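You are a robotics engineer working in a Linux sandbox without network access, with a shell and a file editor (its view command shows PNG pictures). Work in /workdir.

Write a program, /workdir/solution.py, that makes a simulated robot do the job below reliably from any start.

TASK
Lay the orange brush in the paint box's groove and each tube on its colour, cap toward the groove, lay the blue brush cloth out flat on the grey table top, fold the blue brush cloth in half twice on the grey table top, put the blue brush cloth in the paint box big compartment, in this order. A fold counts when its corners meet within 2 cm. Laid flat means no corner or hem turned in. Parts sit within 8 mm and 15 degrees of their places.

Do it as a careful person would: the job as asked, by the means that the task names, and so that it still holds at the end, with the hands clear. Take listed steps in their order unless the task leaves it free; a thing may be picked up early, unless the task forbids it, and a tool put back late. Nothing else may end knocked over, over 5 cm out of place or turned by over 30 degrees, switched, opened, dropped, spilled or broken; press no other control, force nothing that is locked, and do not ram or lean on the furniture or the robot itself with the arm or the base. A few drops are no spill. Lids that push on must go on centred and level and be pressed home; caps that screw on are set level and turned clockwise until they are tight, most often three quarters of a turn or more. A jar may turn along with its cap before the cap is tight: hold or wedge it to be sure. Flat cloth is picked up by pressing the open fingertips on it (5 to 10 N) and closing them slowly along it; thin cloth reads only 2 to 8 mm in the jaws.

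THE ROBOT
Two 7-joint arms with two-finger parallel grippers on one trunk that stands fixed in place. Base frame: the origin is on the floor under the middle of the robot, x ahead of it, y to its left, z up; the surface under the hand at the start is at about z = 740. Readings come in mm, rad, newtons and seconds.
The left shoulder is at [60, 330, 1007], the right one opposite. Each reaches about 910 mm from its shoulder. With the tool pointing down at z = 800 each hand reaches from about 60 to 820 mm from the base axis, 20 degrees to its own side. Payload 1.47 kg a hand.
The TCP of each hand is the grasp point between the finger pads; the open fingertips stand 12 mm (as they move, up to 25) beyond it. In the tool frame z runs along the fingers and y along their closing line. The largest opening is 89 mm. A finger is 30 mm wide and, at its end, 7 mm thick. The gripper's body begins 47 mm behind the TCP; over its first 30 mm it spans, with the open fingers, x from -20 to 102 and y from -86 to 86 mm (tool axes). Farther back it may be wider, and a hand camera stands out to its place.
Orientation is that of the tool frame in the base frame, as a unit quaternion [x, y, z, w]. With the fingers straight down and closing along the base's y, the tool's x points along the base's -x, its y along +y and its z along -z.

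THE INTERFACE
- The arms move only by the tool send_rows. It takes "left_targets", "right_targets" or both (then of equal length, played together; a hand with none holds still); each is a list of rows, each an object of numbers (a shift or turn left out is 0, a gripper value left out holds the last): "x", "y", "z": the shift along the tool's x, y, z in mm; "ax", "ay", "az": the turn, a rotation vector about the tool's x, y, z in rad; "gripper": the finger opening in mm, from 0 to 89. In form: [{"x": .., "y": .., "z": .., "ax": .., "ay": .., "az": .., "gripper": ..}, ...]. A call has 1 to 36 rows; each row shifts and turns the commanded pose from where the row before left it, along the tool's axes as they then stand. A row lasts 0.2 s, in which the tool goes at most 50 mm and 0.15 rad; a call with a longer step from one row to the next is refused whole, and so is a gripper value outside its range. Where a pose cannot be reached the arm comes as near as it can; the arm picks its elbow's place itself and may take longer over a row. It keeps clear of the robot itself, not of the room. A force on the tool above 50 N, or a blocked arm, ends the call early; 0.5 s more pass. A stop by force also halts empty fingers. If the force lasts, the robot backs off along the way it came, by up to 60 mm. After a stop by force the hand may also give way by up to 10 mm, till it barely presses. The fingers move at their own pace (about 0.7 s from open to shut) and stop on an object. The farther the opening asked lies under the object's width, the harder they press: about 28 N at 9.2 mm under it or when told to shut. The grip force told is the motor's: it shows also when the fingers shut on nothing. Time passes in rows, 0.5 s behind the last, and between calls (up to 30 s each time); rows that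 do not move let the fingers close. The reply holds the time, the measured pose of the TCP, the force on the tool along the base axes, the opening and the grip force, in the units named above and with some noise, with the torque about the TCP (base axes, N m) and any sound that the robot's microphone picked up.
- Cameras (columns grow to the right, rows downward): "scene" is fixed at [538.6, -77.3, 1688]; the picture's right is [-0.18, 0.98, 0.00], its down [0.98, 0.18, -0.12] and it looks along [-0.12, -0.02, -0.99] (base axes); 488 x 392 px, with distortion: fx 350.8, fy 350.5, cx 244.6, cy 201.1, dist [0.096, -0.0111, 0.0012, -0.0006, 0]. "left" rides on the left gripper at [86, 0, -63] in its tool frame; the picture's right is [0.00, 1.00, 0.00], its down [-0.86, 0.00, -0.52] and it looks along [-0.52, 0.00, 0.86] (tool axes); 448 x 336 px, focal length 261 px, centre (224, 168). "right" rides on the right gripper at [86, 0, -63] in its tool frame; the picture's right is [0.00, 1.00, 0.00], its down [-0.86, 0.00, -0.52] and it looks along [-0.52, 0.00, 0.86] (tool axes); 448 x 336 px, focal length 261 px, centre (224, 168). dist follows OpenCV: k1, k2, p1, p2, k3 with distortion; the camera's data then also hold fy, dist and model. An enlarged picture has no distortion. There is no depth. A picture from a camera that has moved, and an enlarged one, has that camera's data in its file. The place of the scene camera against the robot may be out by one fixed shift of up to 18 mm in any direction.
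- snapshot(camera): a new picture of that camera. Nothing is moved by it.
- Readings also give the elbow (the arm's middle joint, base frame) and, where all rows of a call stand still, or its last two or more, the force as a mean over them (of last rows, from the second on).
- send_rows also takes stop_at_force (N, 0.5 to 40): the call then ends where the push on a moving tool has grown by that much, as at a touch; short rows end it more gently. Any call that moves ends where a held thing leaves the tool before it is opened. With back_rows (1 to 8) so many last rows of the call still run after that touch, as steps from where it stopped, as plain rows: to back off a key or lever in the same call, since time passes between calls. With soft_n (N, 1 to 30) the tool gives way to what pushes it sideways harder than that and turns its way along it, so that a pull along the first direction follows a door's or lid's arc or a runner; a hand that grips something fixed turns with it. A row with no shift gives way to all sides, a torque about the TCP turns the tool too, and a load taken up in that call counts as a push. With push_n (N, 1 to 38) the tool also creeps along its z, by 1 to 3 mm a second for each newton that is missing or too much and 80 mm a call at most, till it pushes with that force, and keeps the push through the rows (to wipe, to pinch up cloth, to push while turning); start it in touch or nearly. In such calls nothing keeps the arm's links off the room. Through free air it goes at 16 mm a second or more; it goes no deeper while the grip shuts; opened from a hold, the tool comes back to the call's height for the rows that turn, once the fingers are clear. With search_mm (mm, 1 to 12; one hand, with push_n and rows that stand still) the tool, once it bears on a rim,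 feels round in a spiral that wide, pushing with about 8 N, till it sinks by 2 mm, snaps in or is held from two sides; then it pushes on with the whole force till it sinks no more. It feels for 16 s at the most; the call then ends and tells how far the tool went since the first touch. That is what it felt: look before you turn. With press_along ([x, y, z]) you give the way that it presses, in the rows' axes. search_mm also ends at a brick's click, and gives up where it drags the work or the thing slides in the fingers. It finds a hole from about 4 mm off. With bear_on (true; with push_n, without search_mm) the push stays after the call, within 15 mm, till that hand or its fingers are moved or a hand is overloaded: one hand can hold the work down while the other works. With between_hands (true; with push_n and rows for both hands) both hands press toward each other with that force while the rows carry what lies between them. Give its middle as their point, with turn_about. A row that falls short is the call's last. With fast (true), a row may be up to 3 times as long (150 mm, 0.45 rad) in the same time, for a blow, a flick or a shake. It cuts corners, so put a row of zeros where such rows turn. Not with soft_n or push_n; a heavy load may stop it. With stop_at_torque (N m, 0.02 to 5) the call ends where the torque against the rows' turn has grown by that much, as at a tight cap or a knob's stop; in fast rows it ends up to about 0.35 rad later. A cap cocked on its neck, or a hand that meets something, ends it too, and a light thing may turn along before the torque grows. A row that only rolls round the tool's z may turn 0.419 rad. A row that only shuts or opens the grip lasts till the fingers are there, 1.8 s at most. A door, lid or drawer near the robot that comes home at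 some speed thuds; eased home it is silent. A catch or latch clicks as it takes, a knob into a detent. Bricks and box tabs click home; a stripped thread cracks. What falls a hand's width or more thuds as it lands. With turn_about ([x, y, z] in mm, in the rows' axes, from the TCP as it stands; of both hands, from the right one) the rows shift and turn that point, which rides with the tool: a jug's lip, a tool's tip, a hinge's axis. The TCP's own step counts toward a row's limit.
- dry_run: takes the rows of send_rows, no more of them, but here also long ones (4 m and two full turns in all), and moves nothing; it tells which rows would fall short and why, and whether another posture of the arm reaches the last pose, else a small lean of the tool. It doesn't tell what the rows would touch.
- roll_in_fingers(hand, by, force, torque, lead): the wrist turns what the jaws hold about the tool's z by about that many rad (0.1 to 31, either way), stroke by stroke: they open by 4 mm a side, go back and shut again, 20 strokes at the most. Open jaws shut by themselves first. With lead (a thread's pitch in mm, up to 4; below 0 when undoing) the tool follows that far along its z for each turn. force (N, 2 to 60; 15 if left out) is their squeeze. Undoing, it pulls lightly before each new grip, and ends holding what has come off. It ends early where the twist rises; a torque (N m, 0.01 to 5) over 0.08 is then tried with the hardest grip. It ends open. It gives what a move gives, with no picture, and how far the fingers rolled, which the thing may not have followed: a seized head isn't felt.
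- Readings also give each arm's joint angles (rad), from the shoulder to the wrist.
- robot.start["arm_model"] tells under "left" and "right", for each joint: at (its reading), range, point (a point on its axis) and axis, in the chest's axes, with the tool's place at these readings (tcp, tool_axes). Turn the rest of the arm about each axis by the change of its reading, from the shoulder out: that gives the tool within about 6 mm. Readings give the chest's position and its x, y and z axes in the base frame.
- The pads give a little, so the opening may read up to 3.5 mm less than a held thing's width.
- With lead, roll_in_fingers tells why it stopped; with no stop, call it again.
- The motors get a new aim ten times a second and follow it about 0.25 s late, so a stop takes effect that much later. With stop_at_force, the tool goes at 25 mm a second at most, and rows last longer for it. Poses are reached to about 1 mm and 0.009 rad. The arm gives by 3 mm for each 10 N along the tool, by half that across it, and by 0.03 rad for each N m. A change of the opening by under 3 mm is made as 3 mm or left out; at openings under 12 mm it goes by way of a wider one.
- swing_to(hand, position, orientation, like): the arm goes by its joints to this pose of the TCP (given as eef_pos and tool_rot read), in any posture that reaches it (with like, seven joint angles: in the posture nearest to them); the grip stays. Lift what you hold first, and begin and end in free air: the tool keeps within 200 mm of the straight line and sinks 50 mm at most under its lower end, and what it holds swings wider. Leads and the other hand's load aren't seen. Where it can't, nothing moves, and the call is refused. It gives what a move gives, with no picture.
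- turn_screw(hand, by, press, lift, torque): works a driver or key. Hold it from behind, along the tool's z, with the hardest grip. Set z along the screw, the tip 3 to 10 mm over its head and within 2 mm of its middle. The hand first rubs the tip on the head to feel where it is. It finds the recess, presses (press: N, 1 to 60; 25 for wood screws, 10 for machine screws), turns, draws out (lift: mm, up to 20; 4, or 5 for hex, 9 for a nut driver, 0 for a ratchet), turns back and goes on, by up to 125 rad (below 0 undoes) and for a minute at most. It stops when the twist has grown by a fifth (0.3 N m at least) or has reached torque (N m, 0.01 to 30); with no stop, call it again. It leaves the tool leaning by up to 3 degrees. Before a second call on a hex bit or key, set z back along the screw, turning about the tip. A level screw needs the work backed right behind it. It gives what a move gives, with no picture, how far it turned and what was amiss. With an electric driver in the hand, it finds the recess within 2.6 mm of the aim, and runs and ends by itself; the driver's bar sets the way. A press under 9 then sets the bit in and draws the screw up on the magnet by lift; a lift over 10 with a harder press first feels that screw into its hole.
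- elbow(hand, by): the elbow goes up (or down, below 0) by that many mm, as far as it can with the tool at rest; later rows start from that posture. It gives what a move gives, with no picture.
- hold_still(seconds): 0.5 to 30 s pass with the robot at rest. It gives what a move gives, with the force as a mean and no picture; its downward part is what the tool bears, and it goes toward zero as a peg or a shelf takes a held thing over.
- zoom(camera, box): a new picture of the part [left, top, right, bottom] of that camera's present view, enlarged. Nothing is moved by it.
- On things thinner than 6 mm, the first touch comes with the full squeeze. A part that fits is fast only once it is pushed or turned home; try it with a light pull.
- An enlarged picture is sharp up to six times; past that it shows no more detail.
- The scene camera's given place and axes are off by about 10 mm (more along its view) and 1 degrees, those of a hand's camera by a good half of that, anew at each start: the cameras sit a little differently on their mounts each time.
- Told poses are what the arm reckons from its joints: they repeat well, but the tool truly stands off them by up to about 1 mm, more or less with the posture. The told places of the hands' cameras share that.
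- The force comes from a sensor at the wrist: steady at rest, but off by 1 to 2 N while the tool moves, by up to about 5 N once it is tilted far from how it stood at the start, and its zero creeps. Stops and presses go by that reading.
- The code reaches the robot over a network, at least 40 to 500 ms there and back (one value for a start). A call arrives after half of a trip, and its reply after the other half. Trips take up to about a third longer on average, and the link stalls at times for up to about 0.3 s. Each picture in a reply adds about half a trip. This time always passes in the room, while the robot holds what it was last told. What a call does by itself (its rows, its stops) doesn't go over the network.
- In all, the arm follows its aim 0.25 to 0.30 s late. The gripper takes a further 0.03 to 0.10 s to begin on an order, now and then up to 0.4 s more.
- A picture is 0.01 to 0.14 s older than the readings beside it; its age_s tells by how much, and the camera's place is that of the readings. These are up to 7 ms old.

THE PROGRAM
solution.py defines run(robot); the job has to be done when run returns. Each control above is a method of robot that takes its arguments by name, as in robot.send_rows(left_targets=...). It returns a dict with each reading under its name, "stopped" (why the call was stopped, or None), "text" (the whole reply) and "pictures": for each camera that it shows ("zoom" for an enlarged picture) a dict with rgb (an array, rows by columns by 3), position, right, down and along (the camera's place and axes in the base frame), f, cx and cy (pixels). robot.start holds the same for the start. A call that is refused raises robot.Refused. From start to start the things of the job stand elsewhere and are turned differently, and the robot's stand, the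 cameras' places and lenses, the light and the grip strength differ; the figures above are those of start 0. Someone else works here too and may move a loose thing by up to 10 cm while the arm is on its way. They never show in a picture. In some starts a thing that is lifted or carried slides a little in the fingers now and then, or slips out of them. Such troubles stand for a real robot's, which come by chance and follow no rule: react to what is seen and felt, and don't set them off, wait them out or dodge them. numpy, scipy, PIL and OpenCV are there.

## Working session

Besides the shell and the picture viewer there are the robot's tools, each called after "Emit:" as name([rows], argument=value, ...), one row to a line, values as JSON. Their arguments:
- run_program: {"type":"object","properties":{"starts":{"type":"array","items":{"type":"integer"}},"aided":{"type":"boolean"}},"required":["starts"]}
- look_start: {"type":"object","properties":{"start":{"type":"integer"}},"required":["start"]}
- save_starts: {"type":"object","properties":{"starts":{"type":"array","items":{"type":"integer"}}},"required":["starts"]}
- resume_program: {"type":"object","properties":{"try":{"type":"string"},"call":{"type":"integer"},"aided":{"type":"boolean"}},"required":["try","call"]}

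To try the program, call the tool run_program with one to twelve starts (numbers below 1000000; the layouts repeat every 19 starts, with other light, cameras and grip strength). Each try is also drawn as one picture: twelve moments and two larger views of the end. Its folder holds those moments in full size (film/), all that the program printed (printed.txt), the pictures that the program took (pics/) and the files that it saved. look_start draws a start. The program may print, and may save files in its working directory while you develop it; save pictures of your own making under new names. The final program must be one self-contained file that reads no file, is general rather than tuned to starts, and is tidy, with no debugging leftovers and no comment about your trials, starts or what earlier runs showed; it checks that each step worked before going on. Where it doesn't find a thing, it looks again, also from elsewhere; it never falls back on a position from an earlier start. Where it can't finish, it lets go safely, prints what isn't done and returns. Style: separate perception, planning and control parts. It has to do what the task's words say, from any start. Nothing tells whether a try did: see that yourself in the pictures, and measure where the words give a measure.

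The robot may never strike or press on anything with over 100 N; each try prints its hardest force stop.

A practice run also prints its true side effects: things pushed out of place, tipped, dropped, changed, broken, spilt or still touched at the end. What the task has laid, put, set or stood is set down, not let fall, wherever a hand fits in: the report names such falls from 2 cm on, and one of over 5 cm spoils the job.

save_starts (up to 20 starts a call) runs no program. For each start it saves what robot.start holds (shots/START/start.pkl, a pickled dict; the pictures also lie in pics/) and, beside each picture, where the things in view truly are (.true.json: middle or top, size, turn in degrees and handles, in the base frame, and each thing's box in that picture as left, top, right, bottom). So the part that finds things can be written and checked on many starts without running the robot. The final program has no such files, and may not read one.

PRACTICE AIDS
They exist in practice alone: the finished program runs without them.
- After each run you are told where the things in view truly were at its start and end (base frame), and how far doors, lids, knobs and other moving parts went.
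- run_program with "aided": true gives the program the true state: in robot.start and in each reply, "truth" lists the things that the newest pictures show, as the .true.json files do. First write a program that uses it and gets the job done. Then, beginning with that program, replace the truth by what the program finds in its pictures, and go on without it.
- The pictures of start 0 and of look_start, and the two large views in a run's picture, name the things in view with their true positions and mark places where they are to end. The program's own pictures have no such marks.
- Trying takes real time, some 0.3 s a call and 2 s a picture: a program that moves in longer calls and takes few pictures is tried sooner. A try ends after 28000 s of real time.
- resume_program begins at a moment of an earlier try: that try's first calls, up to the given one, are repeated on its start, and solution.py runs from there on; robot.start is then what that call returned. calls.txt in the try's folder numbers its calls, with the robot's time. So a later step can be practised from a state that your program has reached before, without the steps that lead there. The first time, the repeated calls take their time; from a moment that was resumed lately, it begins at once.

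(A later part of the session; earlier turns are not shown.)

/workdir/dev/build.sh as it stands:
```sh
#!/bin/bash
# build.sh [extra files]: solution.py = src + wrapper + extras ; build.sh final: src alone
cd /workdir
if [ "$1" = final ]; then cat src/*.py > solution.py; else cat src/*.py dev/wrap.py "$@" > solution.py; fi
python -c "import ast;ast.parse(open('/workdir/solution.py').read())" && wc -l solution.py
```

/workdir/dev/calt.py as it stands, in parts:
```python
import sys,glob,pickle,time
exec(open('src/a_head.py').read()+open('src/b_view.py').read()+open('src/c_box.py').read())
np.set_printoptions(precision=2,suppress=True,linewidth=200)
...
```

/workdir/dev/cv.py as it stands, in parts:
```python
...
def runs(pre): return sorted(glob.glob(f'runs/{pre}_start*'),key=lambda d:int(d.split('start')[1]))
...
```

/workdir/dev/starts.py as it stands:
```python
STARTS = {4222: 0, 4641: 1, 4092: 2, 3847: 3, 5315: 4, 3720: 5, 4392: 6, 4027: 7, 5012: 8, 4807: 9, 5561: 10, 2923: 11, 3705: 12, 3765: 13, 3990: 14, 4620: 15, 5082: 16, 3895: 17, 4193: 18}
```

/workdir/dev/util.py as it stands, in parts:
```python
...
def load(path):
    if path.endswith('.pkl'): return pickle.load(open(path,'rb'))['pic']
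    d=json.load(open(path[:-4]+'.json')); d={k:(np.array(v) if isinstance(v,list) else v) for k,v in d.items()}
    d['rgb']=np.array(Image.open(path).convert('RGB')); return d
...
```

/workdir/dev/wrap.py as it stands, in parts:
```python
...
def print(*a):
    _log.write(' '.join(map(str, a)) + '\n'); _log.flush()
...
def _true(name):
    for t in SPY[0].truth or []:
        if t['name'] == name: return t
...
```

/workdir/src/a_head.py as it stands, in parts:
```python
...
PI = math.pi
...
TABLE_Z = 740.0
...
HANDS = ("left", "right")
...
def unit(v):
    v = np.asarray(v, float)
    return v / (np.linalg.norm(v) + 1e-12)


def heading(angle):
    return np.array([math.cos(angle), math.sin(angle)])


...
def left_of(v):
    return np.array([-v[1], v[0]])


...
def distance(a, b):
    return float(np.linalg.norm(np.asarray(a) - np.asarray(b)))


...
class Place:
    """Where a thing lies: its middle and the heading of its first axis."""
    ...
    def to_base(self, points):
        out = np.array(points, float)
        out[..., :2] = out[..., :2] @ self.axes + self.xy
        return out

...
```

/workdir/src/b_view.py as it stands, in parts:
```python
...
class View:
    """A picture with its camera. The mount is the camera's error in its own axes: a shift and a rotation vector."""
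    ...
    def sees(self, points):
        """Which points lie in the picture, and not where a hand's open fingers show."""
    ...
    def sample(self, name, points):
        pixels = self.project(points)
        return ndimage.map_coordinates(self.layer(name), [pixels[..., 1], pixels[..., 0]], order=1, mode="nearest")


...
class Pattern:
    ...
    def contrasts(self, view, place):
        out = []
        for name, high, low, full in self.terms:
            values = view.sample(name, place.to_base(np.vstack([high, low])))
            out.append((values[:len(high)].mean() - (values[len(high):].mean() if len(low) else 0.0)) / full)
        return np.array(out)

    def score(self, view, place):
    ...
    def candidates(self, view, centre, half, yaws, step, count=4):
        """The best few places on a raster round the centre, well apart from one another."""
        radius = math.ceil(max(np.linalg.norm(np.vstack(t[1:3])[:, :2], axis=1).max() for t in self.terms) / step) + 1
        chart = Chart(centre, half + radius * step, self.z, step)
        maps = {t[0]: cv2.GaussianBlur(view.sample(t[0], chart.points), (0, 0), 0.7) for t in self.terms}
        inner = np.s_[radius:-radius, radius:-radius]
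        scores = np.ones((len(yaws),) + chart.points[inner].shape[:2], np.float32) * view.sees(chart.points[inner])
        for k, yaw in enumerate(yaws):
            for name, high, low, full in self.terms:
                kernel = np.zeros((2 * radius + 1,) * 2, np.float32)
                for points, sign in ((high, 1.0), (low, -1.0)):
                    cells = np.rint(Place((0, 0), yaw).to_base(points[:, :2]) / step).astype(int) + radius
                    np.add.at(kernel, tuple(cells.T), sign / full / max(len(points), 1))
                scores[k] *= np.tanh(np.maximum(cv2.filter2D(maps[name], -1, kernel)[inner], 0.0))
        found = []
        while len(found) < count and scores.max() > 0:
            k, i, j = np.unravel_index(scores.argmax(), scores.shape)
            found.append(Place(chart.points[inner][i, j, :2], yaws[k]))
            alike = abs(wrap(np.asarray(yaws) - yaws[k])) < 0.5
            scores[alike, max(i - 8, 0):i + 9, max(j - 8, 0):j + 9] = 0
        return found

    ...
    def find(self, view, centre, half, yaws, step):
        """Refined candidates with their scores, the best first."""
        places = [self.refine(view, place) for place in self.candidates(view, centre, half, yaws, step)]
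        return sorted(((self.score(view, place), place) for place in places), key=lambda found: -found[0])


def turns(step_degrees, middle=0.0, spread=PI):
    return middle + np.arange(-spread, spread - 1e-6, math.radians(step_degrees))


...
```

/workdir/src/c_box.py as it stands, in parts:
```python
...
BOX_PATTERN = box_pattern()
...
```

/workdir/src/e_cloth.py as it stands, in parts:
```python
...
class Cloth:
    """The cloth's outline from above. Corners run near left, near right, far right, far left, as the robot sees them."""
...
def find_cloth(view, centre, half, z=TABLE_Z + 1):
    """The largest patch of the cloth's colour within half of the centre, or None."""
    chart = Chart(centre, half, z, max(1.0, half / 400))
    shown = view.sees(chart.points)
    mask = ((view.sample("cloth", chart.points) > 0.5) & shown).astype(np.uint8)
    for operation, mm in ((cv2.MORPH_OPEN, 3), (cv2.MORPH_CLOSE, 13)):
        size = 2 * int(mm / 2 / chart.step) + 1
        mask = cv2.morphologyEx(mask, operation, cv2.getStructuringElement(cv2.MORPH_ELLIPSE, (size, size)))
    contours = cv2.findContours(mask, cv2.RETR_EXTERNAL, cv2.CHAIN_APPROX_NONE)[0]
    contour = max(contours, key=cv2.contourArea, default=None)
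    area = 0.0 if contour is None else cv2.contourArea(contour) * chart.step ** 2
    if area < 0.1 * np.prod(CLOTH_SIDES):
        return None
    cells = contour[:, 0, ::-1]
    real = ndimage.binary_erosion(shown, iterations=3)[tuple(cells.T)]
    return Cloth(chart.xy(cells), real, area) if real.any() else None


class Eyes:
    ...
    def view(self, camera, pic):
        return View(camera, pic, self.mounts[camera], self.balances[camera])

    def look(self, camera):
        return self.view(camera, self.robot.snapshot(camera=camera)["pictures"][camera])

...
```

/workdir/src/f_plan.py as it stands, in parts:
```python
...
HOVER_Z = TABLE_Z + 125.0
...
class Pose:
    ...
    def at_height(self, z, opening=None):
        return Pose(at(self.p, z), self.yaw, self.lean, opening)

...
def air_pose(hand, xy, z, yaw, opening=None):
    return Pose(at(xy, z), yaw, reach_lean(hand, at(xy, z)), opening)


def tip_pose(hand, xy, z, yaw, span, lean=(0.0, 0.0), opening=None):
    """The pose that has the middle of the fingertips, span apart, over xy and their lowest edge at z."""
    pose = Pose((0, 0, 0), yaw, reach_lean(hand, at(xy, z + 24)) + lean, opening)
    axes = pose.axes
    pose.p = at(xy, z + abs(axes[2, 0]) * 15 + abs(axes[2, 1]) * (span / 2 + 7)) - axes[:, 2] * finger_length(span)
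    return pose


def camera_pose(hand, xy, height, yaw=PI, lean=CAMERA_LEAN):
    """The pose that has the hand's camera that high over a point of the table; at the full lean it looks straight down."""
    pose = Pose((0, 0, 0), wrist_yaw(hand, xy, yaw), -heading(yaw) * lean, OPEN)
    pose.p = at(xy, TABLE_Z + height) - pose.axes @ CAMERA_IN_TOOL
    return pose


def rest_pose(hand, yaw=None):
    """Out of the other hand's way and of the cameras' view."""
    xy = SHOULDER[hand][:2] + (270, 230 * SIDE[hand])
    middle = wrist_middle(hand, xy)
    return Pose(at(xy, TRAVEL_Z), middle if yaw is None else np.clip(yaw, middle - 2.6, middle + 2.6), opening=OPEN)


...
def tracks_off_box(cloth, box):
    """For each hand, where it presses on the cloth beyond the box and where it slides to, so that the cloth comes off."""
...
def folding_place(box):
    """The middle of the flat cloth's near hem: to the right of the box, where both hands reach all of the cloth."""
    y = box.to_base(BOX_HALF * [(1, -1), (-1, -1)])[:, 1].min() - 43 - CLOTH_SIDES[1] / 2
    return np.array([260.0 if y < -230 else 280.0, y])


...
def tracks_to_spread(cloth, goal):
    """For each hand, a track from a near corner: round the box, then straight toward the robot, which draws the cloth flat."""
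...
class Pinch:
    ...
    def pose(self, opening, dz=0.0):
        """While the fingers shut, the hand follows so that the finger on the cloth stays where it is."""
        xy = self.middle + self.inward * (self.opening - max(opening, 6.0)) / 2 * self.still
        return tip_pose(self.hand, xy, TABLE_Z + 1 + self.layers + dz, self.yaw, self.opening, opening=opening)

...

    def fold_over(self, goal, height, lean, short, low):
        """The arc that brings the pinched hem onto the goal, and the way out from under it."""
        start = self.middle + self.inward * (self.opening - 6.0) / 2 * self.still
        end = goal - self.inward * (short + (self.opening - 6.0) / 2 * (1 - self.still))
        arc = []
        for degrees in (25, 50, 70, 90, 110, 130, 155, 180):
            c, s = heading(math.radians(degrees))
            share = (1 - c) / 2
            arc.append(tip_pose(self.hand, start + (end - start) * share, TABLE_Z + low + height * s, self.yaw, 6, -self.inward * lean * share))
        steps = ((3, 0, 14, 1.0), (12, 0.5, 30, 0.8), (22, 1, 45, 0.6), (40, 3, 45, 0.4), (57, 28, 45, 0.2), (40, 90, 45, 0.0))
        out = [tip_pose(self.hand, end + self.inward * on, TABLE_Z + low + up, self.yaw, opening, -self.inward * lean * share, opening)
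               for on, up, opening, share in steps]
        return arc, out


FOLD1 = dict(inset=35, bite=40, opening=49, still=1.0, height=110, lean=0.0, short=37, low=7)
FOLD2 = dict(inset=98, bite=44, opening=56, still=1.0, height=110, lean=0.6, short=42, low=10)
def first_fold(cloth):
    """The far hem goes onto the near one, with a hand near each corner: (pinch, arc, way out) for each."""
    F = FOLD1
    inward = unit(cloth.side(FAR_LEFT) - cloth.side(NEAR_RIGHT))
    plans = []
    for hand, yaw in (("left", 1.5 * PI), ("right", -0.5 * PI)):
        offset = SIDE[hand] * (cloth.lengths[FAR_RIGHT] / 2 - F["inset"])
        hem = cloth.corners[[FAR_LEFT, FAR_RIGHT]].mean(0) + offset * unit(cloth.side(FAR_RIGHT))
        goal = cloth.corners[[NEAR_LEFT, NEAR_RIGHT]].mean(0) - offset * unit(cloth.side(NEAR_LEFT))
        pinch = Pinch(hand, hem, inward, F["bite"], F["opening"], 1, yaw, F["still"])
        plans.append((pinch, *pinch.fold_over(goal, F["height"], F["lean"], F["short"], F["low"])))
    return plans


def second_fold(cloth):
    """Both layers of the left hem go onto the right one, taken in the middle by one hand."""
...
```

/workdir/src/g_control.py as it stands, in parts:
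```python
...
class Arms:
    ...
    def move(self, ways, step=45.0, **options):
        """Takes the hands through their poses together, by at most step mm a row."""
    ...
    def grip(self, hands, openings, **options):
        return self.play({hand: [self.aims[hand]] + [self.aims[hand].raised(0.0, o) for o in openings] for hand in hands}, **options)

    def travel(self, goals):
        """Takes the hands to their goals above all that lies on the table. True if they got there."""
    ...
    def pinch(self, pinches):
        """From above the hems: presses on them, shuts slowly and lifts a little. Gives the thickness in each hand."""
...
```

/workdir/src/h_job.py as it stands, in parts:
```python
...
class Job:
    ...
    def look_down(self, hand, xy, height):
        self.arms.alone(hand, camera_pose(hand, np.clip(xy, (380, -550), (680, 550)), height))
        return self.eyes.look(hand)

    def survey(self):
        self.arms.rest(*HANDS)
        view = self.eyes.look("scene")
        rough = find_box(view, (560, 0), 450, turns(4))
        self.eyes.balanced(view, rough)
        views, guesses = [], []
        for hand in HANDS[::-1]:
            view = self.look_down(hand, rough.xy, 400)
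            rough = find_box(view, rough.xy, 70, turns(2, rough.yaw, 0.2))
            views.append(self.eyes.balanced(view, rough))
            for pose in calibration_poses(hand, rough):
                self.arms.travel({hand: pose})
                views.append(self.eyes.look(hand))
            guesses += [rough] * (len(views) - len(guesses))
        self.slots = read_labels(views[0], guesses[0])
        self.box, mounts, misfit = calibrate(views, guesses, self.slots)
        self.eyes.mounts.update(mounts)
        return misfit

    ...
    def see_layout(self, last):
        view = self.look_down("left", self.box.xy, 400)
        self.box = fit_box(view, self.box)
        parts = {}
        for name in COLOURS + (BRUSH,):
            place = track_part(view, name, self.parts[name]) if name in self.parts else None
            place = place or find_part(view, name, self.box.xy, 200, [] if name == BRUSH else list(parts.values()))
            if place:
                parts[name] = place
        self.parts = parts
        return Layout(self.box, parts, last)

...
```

View /workdir/v/a.png

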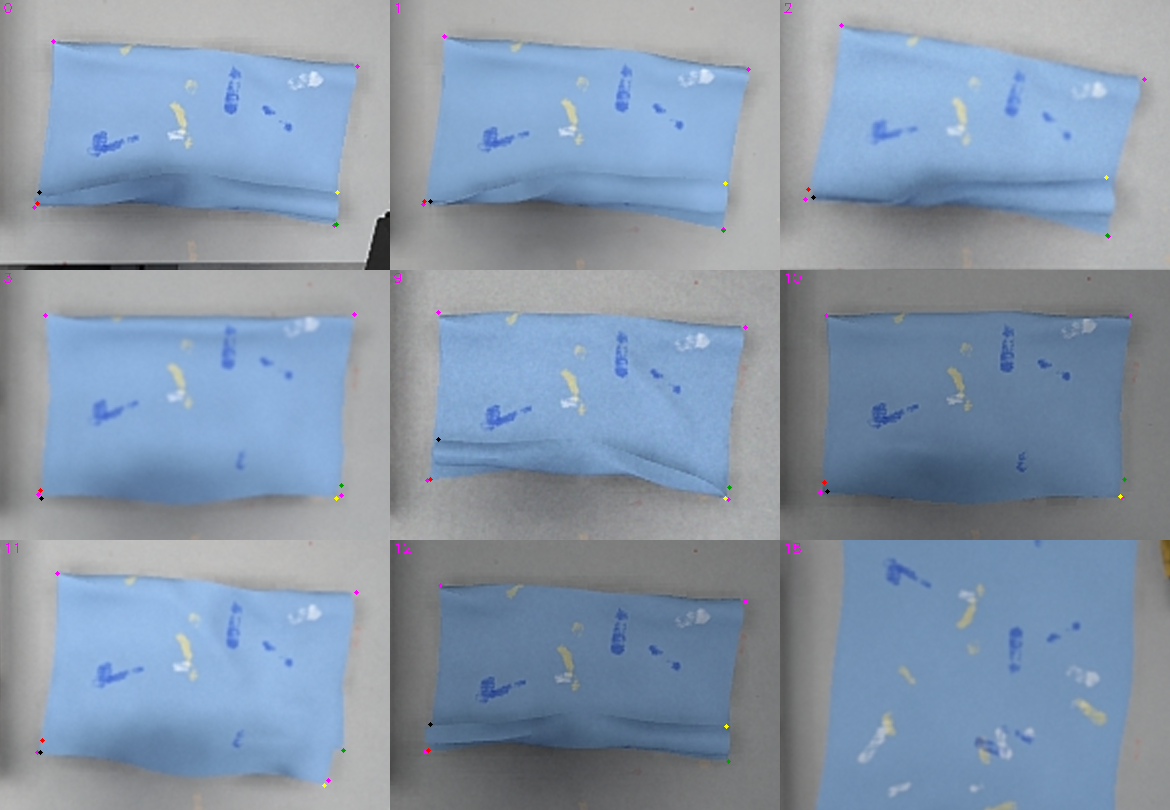

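```bash
cd /workdir && for s in 2 3; do grep -A9 "PIC right fold" runs/018_start$s/log.txt | grep -E "pinch|fold/" | head -7 | sed 's/, /,/g' | cut -c1-190; done; echo; grep -B16 "CLOTH fold1" runs/017_start2/log.txt | grep -E "^\[[0-9]+\] t=" | sed 's/, /,/g; s/q=.*//' | cut -c1-120; sed -n 46,56p runs/018_start2/calls.txt | cut -c1-200
```

```text
[46] t=116.2 move/pinch/fold l [631.4,-49.6,800.0] F=[-0.2,-0.1,-0.3] o=48.7 r [633.7,-257.2,798.6] F=[0.6,0.4,0.9] o=48.7
[47] t=117.7 move/pinch/fold l [631.3,-49.3,769.5] F=[0.1,-0.1,0.6] o=48.7 r [633.5,-257.3,768.1] F=[0.0,0.2,1.2] o=48.7
[48] t=119.5 grip/pinch/fold l [632.0,-49.4,764.7] F=[-1.1,1.7,7.0] o=49.6 r [634.3,-257.2,763.9] F=[-1.3,0.6,7.3] o=49.6
[49] t=122.6 pinch/fold/experiment l [611.6,-50.2,766.3] F=[0.8,-0.2,7.6] o=2.5 r [613.8,-257.0,766.0] F=[0.7,1.1,6.7] o=2.5
[50] t=123.8 move/pinch/fold l [609.1,-49.3,774.6] F=[0.1,-0.3,-0.2] o=2.5 r [611.3,-257.5,777.8] F=[0.2,0.6,1.2] o=2.5
[51] t=130.5 move/fold/experiment l [319.5,-49.6,771.5] F=[0.2,-0.6,0.8] o=2.5 r [321.7,-255.6,770.9] F=[0.0,0.7,1.3] o=2.5
[52] t=134.8 move/fold/experiment l [279.8,-49.0,860.1] F=[0.0,0.2,-0.1] o=45.1 r [281.2,-255.3,859.2] F=[0.5,0.3,0.9] o=45.1
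[190] t=407.7 move/pinch/fold l [633.8,-14.0,800.7] F=[-0.1,0.2,0.1] o=48.6 r [632.9,-187.7,798.7] F=[0.0,0.4,0.0] o=49.8
[191] t=409.1 move/pinch/fold l [633.5,-13.5,770.0] F=[0.0,0.2,0.2] o=48.6 r [633.3,-187.6,767.9] F=[0.0,0.4,-0.1] o=49.8
[192] t=411.0 grip/pinch/fold l [634.3,-13.8,764.0] F=[-1.2,1.8,7.4] o=49.8 r [633.6,-187.6,764.8] F=[-1.2,0.2,7.3] o=50.2
[193] t=414.0 pinch/fold/experiment l [614.1,-14.9,766.0] F=[0.0,0.6,7.3] o=2.3 r [613.2,-188.2,766.9] F=[-0.1,0.8,7.3] o=2.3
[194] t=415.2 move/pinch/fold l [611.9,-13.4,775.4] F=[-0.2,0.2,0.1] o=2.3 r [610.7,-187.6,776.4] F=[-0.1,0.3,-0.3] o=2.3
[195] t=421.8 move/fold/experiment l [320.5,-13.9,771.7] F=[-0.2,0.2,0.4] o=2.3 r [321.8,-188.6,771.7] F=[-0.1,0.4,0.1] o=2.3
[196] t=425.4 move/fold/experiment l [280.7,-14.7,860.5] F=[-0.2,0.2,0.0] o=44.8 r [281.5,-187.8,860.5] F=[-0.2,0.5,-0.4] o=45.2

[14] t=41.4 r [627.9,-288.6,859.2] psi=-91 tilt=0 F=[0.0,0.2,1.0] o=48.7 
[15] t=43.0 l [629.4,-24.0,768.1] psi=269 tilt=0 F=[-0.6,0.4,-0.1] o=48.7 
[15] t=43.0 r [628.0,-289.4,767.1] psi=-91 tilt=0 F=[0.4,0.5,0.2] o=48.7 
[16] t=47.9 l [630.8,-26.0,766.4] psi=269 tilt=1 F=[-2.0,1.0,7.6] o=2.8 
[16] t=47.9 r [628.7,-288.7,766.2] psi=-91 tilt=0 F=[-1.3,0.8,8.2] o=2.5 
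[17] t=50.0 l [629.0,-24.5,775.7] psi=269 tilt=1 F=[-0.1,-0.4,-0.3] o=2.5 
[17] t=50.0 r [628.4,-288.9,775.8] psi=-91 tilt=0 F=[0.5,0.4,0.4] o=2.5 
[19] t=55.1 l [414.3,-22.3,842.0] psi=269 tilt=0 F=[-0.3,-0.2,-0.3] o=2.5 
[19] t=55.1 r [413.4,-286.9,842.9] psi=-91 tilt=0 F=[0.4,0.6,0.5] o=2.5 
[23] t=58.8 l [343.7,-20.9,770.2] psi=269 tilt=0 F=[0.2,0.2,-0.2] o=2.5 
[23] t=58.8 r [342.3,-285.5,770.7] psi=-91 tilt=0 F=[0.4,0.5,0.6] o=2.5 
[26] t=64.1 l [303.9,-20.3,859.6] psi=269 tilt=0 F=[-0.1,0.1,-0.5] o=44.8 
[26] t=64.1 r [302.9,-285.6,861.2] psi=-91 tilt=0 F=[-0.1,0.3,0.5] o=44.8 
46 116.2 s send_rows
47 117.7 s send_rows
48 119.5 s send_rows
49 122.6 s send_rows
50 123.8 s send_rows
51 130.5 s send_rows
52 134.8 s send_rows
53 138.8 s send_rows
54 143.4 s send_rows
55 143.7 s snapshot
56 146.9 s send_rows
```

```bash
cd /workdir && python dev/cv.py 018 'right_fold-experiment' 3 4 135 135 1.0; cat > /tmp/r.py <<'E'
import sys; sys.path.insert(0,'dev')
from cv import *
np.set_printoptions(precision=1,suppress=True,linewidth=200)
for d in runs('018'):
    out=[]
    for f in sorted(glob.glob(d+'/p*survey*.pkl'))[:4]:
        if len(out)==2: out.append(''); continue
        D=pickle.load(open(f,'rb')); v=View(f.split('/')[-1].split('_')[1],D['pic']); y0=[t for t in D['truth'] if t['name']=='grey table top'][0]['top'][1]+450
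        F=BOX_PATTERN.find(v,(438,y0),70,turns(2,0,0.12),3.0)
        out.append(v.camera[0]+' '.join(f"{s:.2f}{(b.xy-(438,y0)).round()}{BOX_PATTERN.contrasts(v,b)}" for s,b in F[:2 if v.camera=='scene' else 1]))
    print(d[9:],*out)
E
python /tmp/r.py | sed 's/  */ /g'
```

```text
start0 s0.47[-15. -31.][1.5 1.1 1.6 0.9] 0.12[ 11. -30.][0.7 0.4 1.5 0.7] r0.05[ -1. -70.][1.4 0.4 0.6 0.3] l0.65[ 2. -2.][1.5 1.2 1.6 1.7]
start1 s0.56[7. 6.][1.8 1.2 2.2 0.9] 0.19[35. 6.][0.8 0.4 2.1 0.9] r0.53[ 5. -2.][1.8 1.2 1.2 1.1] l0.74[-6. 0.][1.7 1.3 2.1 2.1]
start2 s0.48[ -4. -10.][2. 1.2 1.3 0.9] 0.19[ 22. -10.][1. 0.5 1.3 0.8] r0.33[ 0. -6.][1.5 1.2 0.7 0.9] l0.64[-4. 2.][1.2 1.3 1.9 1.6]
start3 s0.51[ 12. -14.][1.8 1.1 1.7 0.9] 0.16[ 38. -14.][0.9 0.4 1.6 0.8] r0.18[ 5. -1.][1.6 1.1 0.9 0.4] l0.69[ 7. -3.][1.6 1.3 1.8 1.6]
start4 s0.26[-1. -4.][1.6 1.2 0.6 0.8] 0.08[27. -3.][0.7 0.4 0.7 0.6] r0.05[ 6. -47.][1.1 0.6 0.3 0.3]
start6 s0.46[ -6. -11.][1.5 1.1 1.4 0.9] 0.10[ 21. -11.][0.7 0.3 1.5 0.8] r0.66[ 4. -3.][1.6 1.3 1.5 1.6] l0.15[-6. 68.][1.3 0.5 1. 0.5]
start7 s0.50[-5. 4.][1.9 1.2 1.7 0.8] 0.19[21. 4.][1. 0.4 1.7 0.8] r0.08[ -1. -48.][1.6 1.1 0.4 0.3] l0.67[-0. -8.][1.9 1.3 1.8 1.4]
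start9 s0.60[-28. 20.][2.1 1.2 1.6 1.1] 0.25[-2. 20.][1.2 0.5 1.6 1.1] r0.66[-4. 2.][1.6 1.2 1.4 2. ] l0.25[-5. -6.][1.9 1.2 0.7 0.6]
start10 s0.66[-26. 14.][1.8 1.2 1.5 1.6] 0.22[ 0. 14.][0.8 0.4 1.4 1.4] r0.59[ 8. -2.][1.7 1.3 1.3 1.3] l0.48[6. 7.][2.1 1.3 1.4 0.8]
start11 s0.57[-4. 12.][2.1 1.3 1.3 1.1] 0.25[23. 12.][1.1 0.5 1.3 1. ] r0.54[-0. 5.][1.7 1.3 1.5 1. ] l0.42[ 4. -5.][1.7 1.3 0.9 0.9]
start12 s0.60[-10. 10.][2.1 1.2 1.8 1.1] 0.23[17. 9.][1.1 0.4 1.7 1. ] r0.75[1. 3.][1.5 1.3 2.1 2.6] l0.52[-2. -4.][1.8 1.2 1. 1.3]
start18 s0.35[21. -8.][1.4 1.2 1.5 0.6] 0.09[48. -8.][0.6 0.4 1.3 0.5] r0.56[ 1. 10.][1.8 1.3 1.5 1. ] l0.20[1. 0.][1.8 1.3 0.7 0.4]
```

View /workdir/v/a.png

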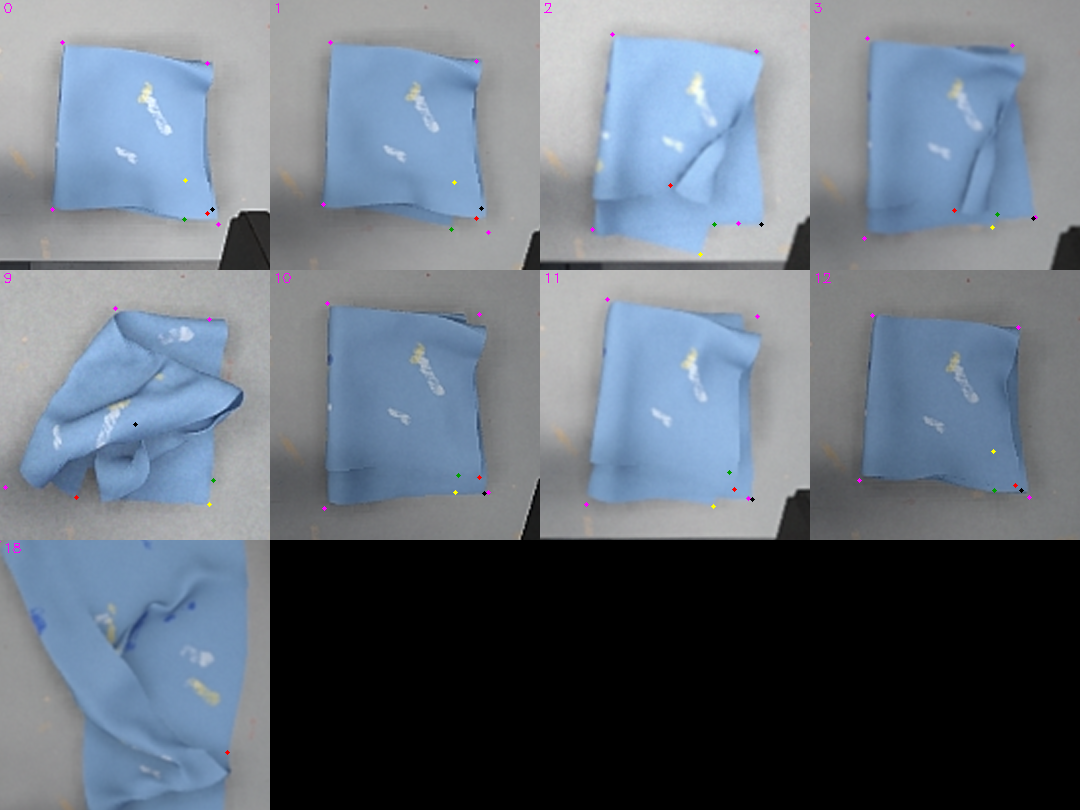

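```bash
cd /workdir && python - <<'E'
s=open('src/b_view.py').read()
s=s.replace('''        out = []
        for name, high, low, full in self.terms:
            values = view.sample(name, place.to_base(np.vstack([high, low])))
            out.append((values[:len(high)].mean() - (values[len(high):].mean() if len(low) else 0.0)) / full)
        return np.array(out)
''','''        """Each term's contrast as a share of the full one; a term that is mostly out of sight has none."""
        out = []
        for name, high, low, full in self.terms:
            points = place.to_base(np.vstack([high, low]))
            values, shown = (np.split(a, [len(high)]) for a in (view.sample(name, points), view.sees(points)))
            means = [v[s].mean() if s.any() else 0.0 for v, s in zip(values, shown)]
            out.append((means[0] - means[1]) / full if all(3 * s.sum() >= len(s) for s in shown) else 0.0)
        return np.array(out)
''')
s=s.replace('''        maps = {t[0]: cv2.GaussianBlur(view.sample(t[0], chart.points), (0, 0), 0.7) for t in self.terms}
        inner = np.s_[radius:-radius, radius:-radius]
        scores = np.ones((len(yaws),) + chart.points[inner].shape[:2], np.float32) * view.sees(chart.points[inner])
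''','''        shown = view.sees(chart.points)
        if not shown.any():
            return []
        maps = {name: view.sample(name, chart.points) for name, *_ in self.terms}
        maps = {name: cv2.GaussianBlur(np.where(shown, m, np.median(m[shown])), (0, 0), 0.7) for name, m in maps.items()}
        inner = np.s_[radius:-radius, radius:-radius]
        scores = np.repeat(shown[inner][None], len(yaws), 0).astype(np.float32)
''')
open('src/b_view.py','w').write(s)
s=open('src/h_job.py').read()
s=s.replace("self.look_down(hand, rough.xy, 400)","self.look_down(hand, rough.to_base((-40, 0)), 430)").replace('self.look_down("left", self.box.xy, 400)','self.look_down("left", self.box.to_base((-25, 0)), 410)')
open('src/h_job.py','w').write(s)
s=open('src/f_plan.py').read()
s=s.replace('''        for degrees in (25, 50, 70, 90, 110, 130, 155, 180):
            c, s = heading(math.radians(degrees))
            share = (1 - c) / 2
''','''        A = np.array([(0.12, .42), (0.3, .85), (0.5, 1), (0.75, .65), (0.9, .25), (1, 0)])
        B = np.array([(0.047, .42), (0.25, .87), (0.5, 1), (0.82, .77), (0.953, .42), (1, 0)])
        for share, s in A + (B - A) * bulge:
''').replace("def fold_over(self, goal, height, lean, short, low):","def fold_over(self, goal, height, lean, short, low, bulge):").replace('F["short"], F["low"])','F["short"], F["low"], F["bulge"])').replace("low=7)","low=7, bulge=0)").replace("low=10)","low=10, bulge=1)")
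open('src/f_plan.py','w').write(s)
E
python /tmp/r.py | sed 's/  */ /g; s/ s.* r/ r/'
cat > dev/xlib.py <<'E'
def T(job, tag=None):
    job.eyes.look('scene'); t = _true('blue brush cloth')
    if t is None:
        for h in HANDS:
            job.eyes.look(h); t = t or _true('blue brush cloth')
    C = np.array(t['own_corners'])
    if tag:
        I = job.idx; D = C[I]; f = lambda a, b: (D[a] - D[b]).round().astype(int).tolist()
        if tag[0] == '1': print('RES', tag, 'L', f(3, 0), 'R', f(2, 1), 'near', D[0, :2].astype(int).tolist(), t['top_z'], t['lies_open'])
        else: print('RES', tag, '0-1', f(0, 1), '3-1', f(3, 1), '2-1', f(2, 1), 'max', round(max(distance(a, b) for a in D for b in D)), 'at', D[1, :2].astype(int).tolist(), t['top_z'], t['lies_open'])
    return C
def quad(C):
    c = Cloth.__new__(Cloth); C = np.array(C, float)[:, :2]; o = np.argsort(C[:, 0]); n = o[:2][np.argsort(-C[o[:2], 1])]; f = o[2:][np.argsort(C[o[2:], 1])]
    c.idx = np.r_[n, f]; c.corners = C[c.idx]; c.centre = c.corners.mean(0); return c
def quick_flat(job):
    A = job.arms; C = T(job); y0 = _true('grey table top')['top'][1] + 450; job.box = Place((438, y0), 0)
    def slide(tracks, yaws, step):
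        A.travel({h: air_pose(h, tracks[h][0], HOVER_Z, yaws[h], 0) for h in HANDS}); A.slide(tracks, yaws, step)
    slide(tracks_off_box(quad(C), job.box), {"left": PI, "right": 0.4 - PI}, 12)
    slide(tracks_to_spread(quad(T(job)), folding_place(job.box)), {"left": 1.5 * PI - 0.5, "right": -0.5 * PI}, 20)
    c = quad(T(job)); job.idx = c.idx; return c
def do_fold(job, plans):
    A = job.arms; pinches = [p for p, _, _ in plans]
    A.travel({p.hand: p.pose(p.opening).at_height(HOVER_Z, p.opening) for p in pinches})
    print('RES o', A.pinch(pinches))
    A.move({p.hand: arc for p, arc, _ in plans}, 16); A.move({p.hand: out for p, _, out in plans}, 12)
def overview(job, xy):
    job.arms.travel({'right': camera_pose('right', xy, 330), 'left': rest_pose('left', job.arms.aims['left'].yaw)})
    job.eyes.look('right')
def wipe(job, lines, z):
    A = job.arms; P = lambda h, xy, dz: tip_pose(h, xy, TABLE_Z + dz, A.aims[h].yaw, 0, opening=0)
    A.move({h: [P(h, a, 70), P(h, a, 25), P(h, a + unit(b - a) * 15, z), P(h, b, z), P(h, b, 70)] for h, (a, b) in lines.items()}, 14)
def pat(job, spots, f=3):
    A = job.arms; P = lambda h, xy, dz: tip_pose(h, xy, TABLE_Z + dz, A.aims[h].yaw, 0, opening=0)
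    A.move({h: [P(h, a, 70), P(h, a, 30), P(h, a, 6)] for h, a in spots.items()}, 14); A.grip(spots, [0] * 5, push_n=f)
    A.move({h: [P(h, a, 30), P(h, a, 70)] for h, a in spots.items()}, 10)
E
cat > dev/x2.py <<'E'
#        inset still bite height lean | still2 height lean bulge
VAR = {0: (18, 0, 40, 110, 0, 0, 110, 0.6, 1), 1: (35, 0, 40, 110, 0, 0, 110, 0.6, 0.5), 2: (50, 0, 40, 110, 0, 0, 90, 0.6, 0), 3: (18, 1, 40, 110, 0, 1, 110, 0.6, 1),
       4: (35, 1, 40, 110, 0, 1, 110, 0.6, 0.5), 6: (50, 1, 40, 110, 0, 1, 90, 0.6, 0), 7: (18, 0, 32, 110, 0, 0, 90, 0.3, 0.5), 9: (35, 0, 32, 110, 0, 0, 80, 0.3, 0),
       10: (50, 0, 32, 110, 0, 0, 80, 0.6, 1), 11: (35, 1, 32, 110, 0, 1, 90, 0.3, 0.5), 12: (35, 0, 40, 90, 0.4, 0, 90, 0.9, 0.5), 18: (35, 0, 26, 110, 0, 0, 70, 0, 0.5)}
def experiment(robot):
    st = STARTS[int(robot.start['left_eef_pos'][0] * 10)]; v = VAR[st]; print('RES', v)
    FOLD1.update(zip(('inset', 'still', 'bite', 'height', 'lean'), v)); FOLD1.update(opening=v[2] + 9, short=v[2] - 3); FOLD2.update(zip(('still', 'height', 'lean', 'bulge'), v[5:]))
    job = Job(robot); c = quick_flat(job); print('RES flat', c.corners[0])
    do_fold(job, first_fold(c)); D = T(job, '1 fold')[job.idx][:, :2]
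    N = {'left': D[0] + (0, -16), 'right': D[1] + (0, 16)}
    wipe(job, {h: (p + (75, 0), p - (20, 0)) for h, p in N.items()}, 6); T(job, '1 wipe')
    pat(job, {h: p + (14, 0) for h, p in N.items()}); D = T(job, '1 pat ')[job.idx][:, :2]
    L, R = D[[0, 3]].mean(0), D[[1, 2]].mean(0); w = left_of(unit(R - L)) * 180; c = quad([L, R, R + w, L + w])
    overview(job, c.centre)
    do_fold(job, second_fold(c)); D = T(job, '2 fold')[job.idx][:, :2]
    overview(job, c.centre - (0, 75))
    job.arms.travel({'right': air_pose('right', D[1] + (16, 75), HOVER_Z, -PI, 0)})
    wipe(job, {'right': (D[1] + (16, 90), D[1] + (16, -25))}, 9); T(job, '2 wipe')
    pat(job, {'right': D[1] + (16, 14)}); T(job, '2 pat ')
    overview(job, c.centre - (0, 75))
E
dev/build.sh dev/starts.py dev/xlib.py dev/x2.py
```

```text
start0 r0.00[ 26. -50.][0.7 0.3 0.7 0. ] l0.68[ 2. -2.][1.5 1.2 2.2 1.7]
start1 r0.66[ 5. -2.][1.8 1.2 1.5 1.6] l0.74[-6. -0.][1.7 1.3 2.1 2.1]
start2 r0.55[ 0. -6.][1.4 1.2 1.3 1.3] l0.64[-4. 2.][1.2 1.3 1.8 1.7]
start3 r0.45[5. 0.][1.4 1.2 1.3 0.9] l0.73[ 7. -3.][1.6 1.3 1.9 2. ]
start4 r0.34[6. 2.][1.5 1. 1.4 0.6]
start6 r0.70[ 4. -4.][1.6 1.3 1.6 1.9] l0.24[-6. 68.][1.6 0.7 1.5 0.5]
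start7 r0.33[-1. 0.][1.5 1.2 0.7 1. ] l0.69[-0. -3.][1.9 1.4 1.1 2.6]
start9 r0.72[-4. -2.][1.6 1.3 2.2 1.7] l0.47[-5. -6.][2. 1.2 1.4 0.8]
start10 r0.66[ 8. -2.][1.7 1.3 1.4 1.7] l0.68[7. 7.][2.1 1.3 1.4 1.7]
start11 r0.68[-0. 5.][1.7 1.3 1.7 1.5] l0.58[ 4. -5.][1.6 1.3 1.4 1.2]
start12 r0.76[1. 3.][1.6 1.3 2.3 2.7] l0.68[-2. -3.][1.8 1.3 1.6 1.6]
start18 r0.38[1. 8.][0.7 1.3 1.6 1.1] l0.49[1. 0.][1.7 1.2 1.2 0.9]
1313 solution.py
```

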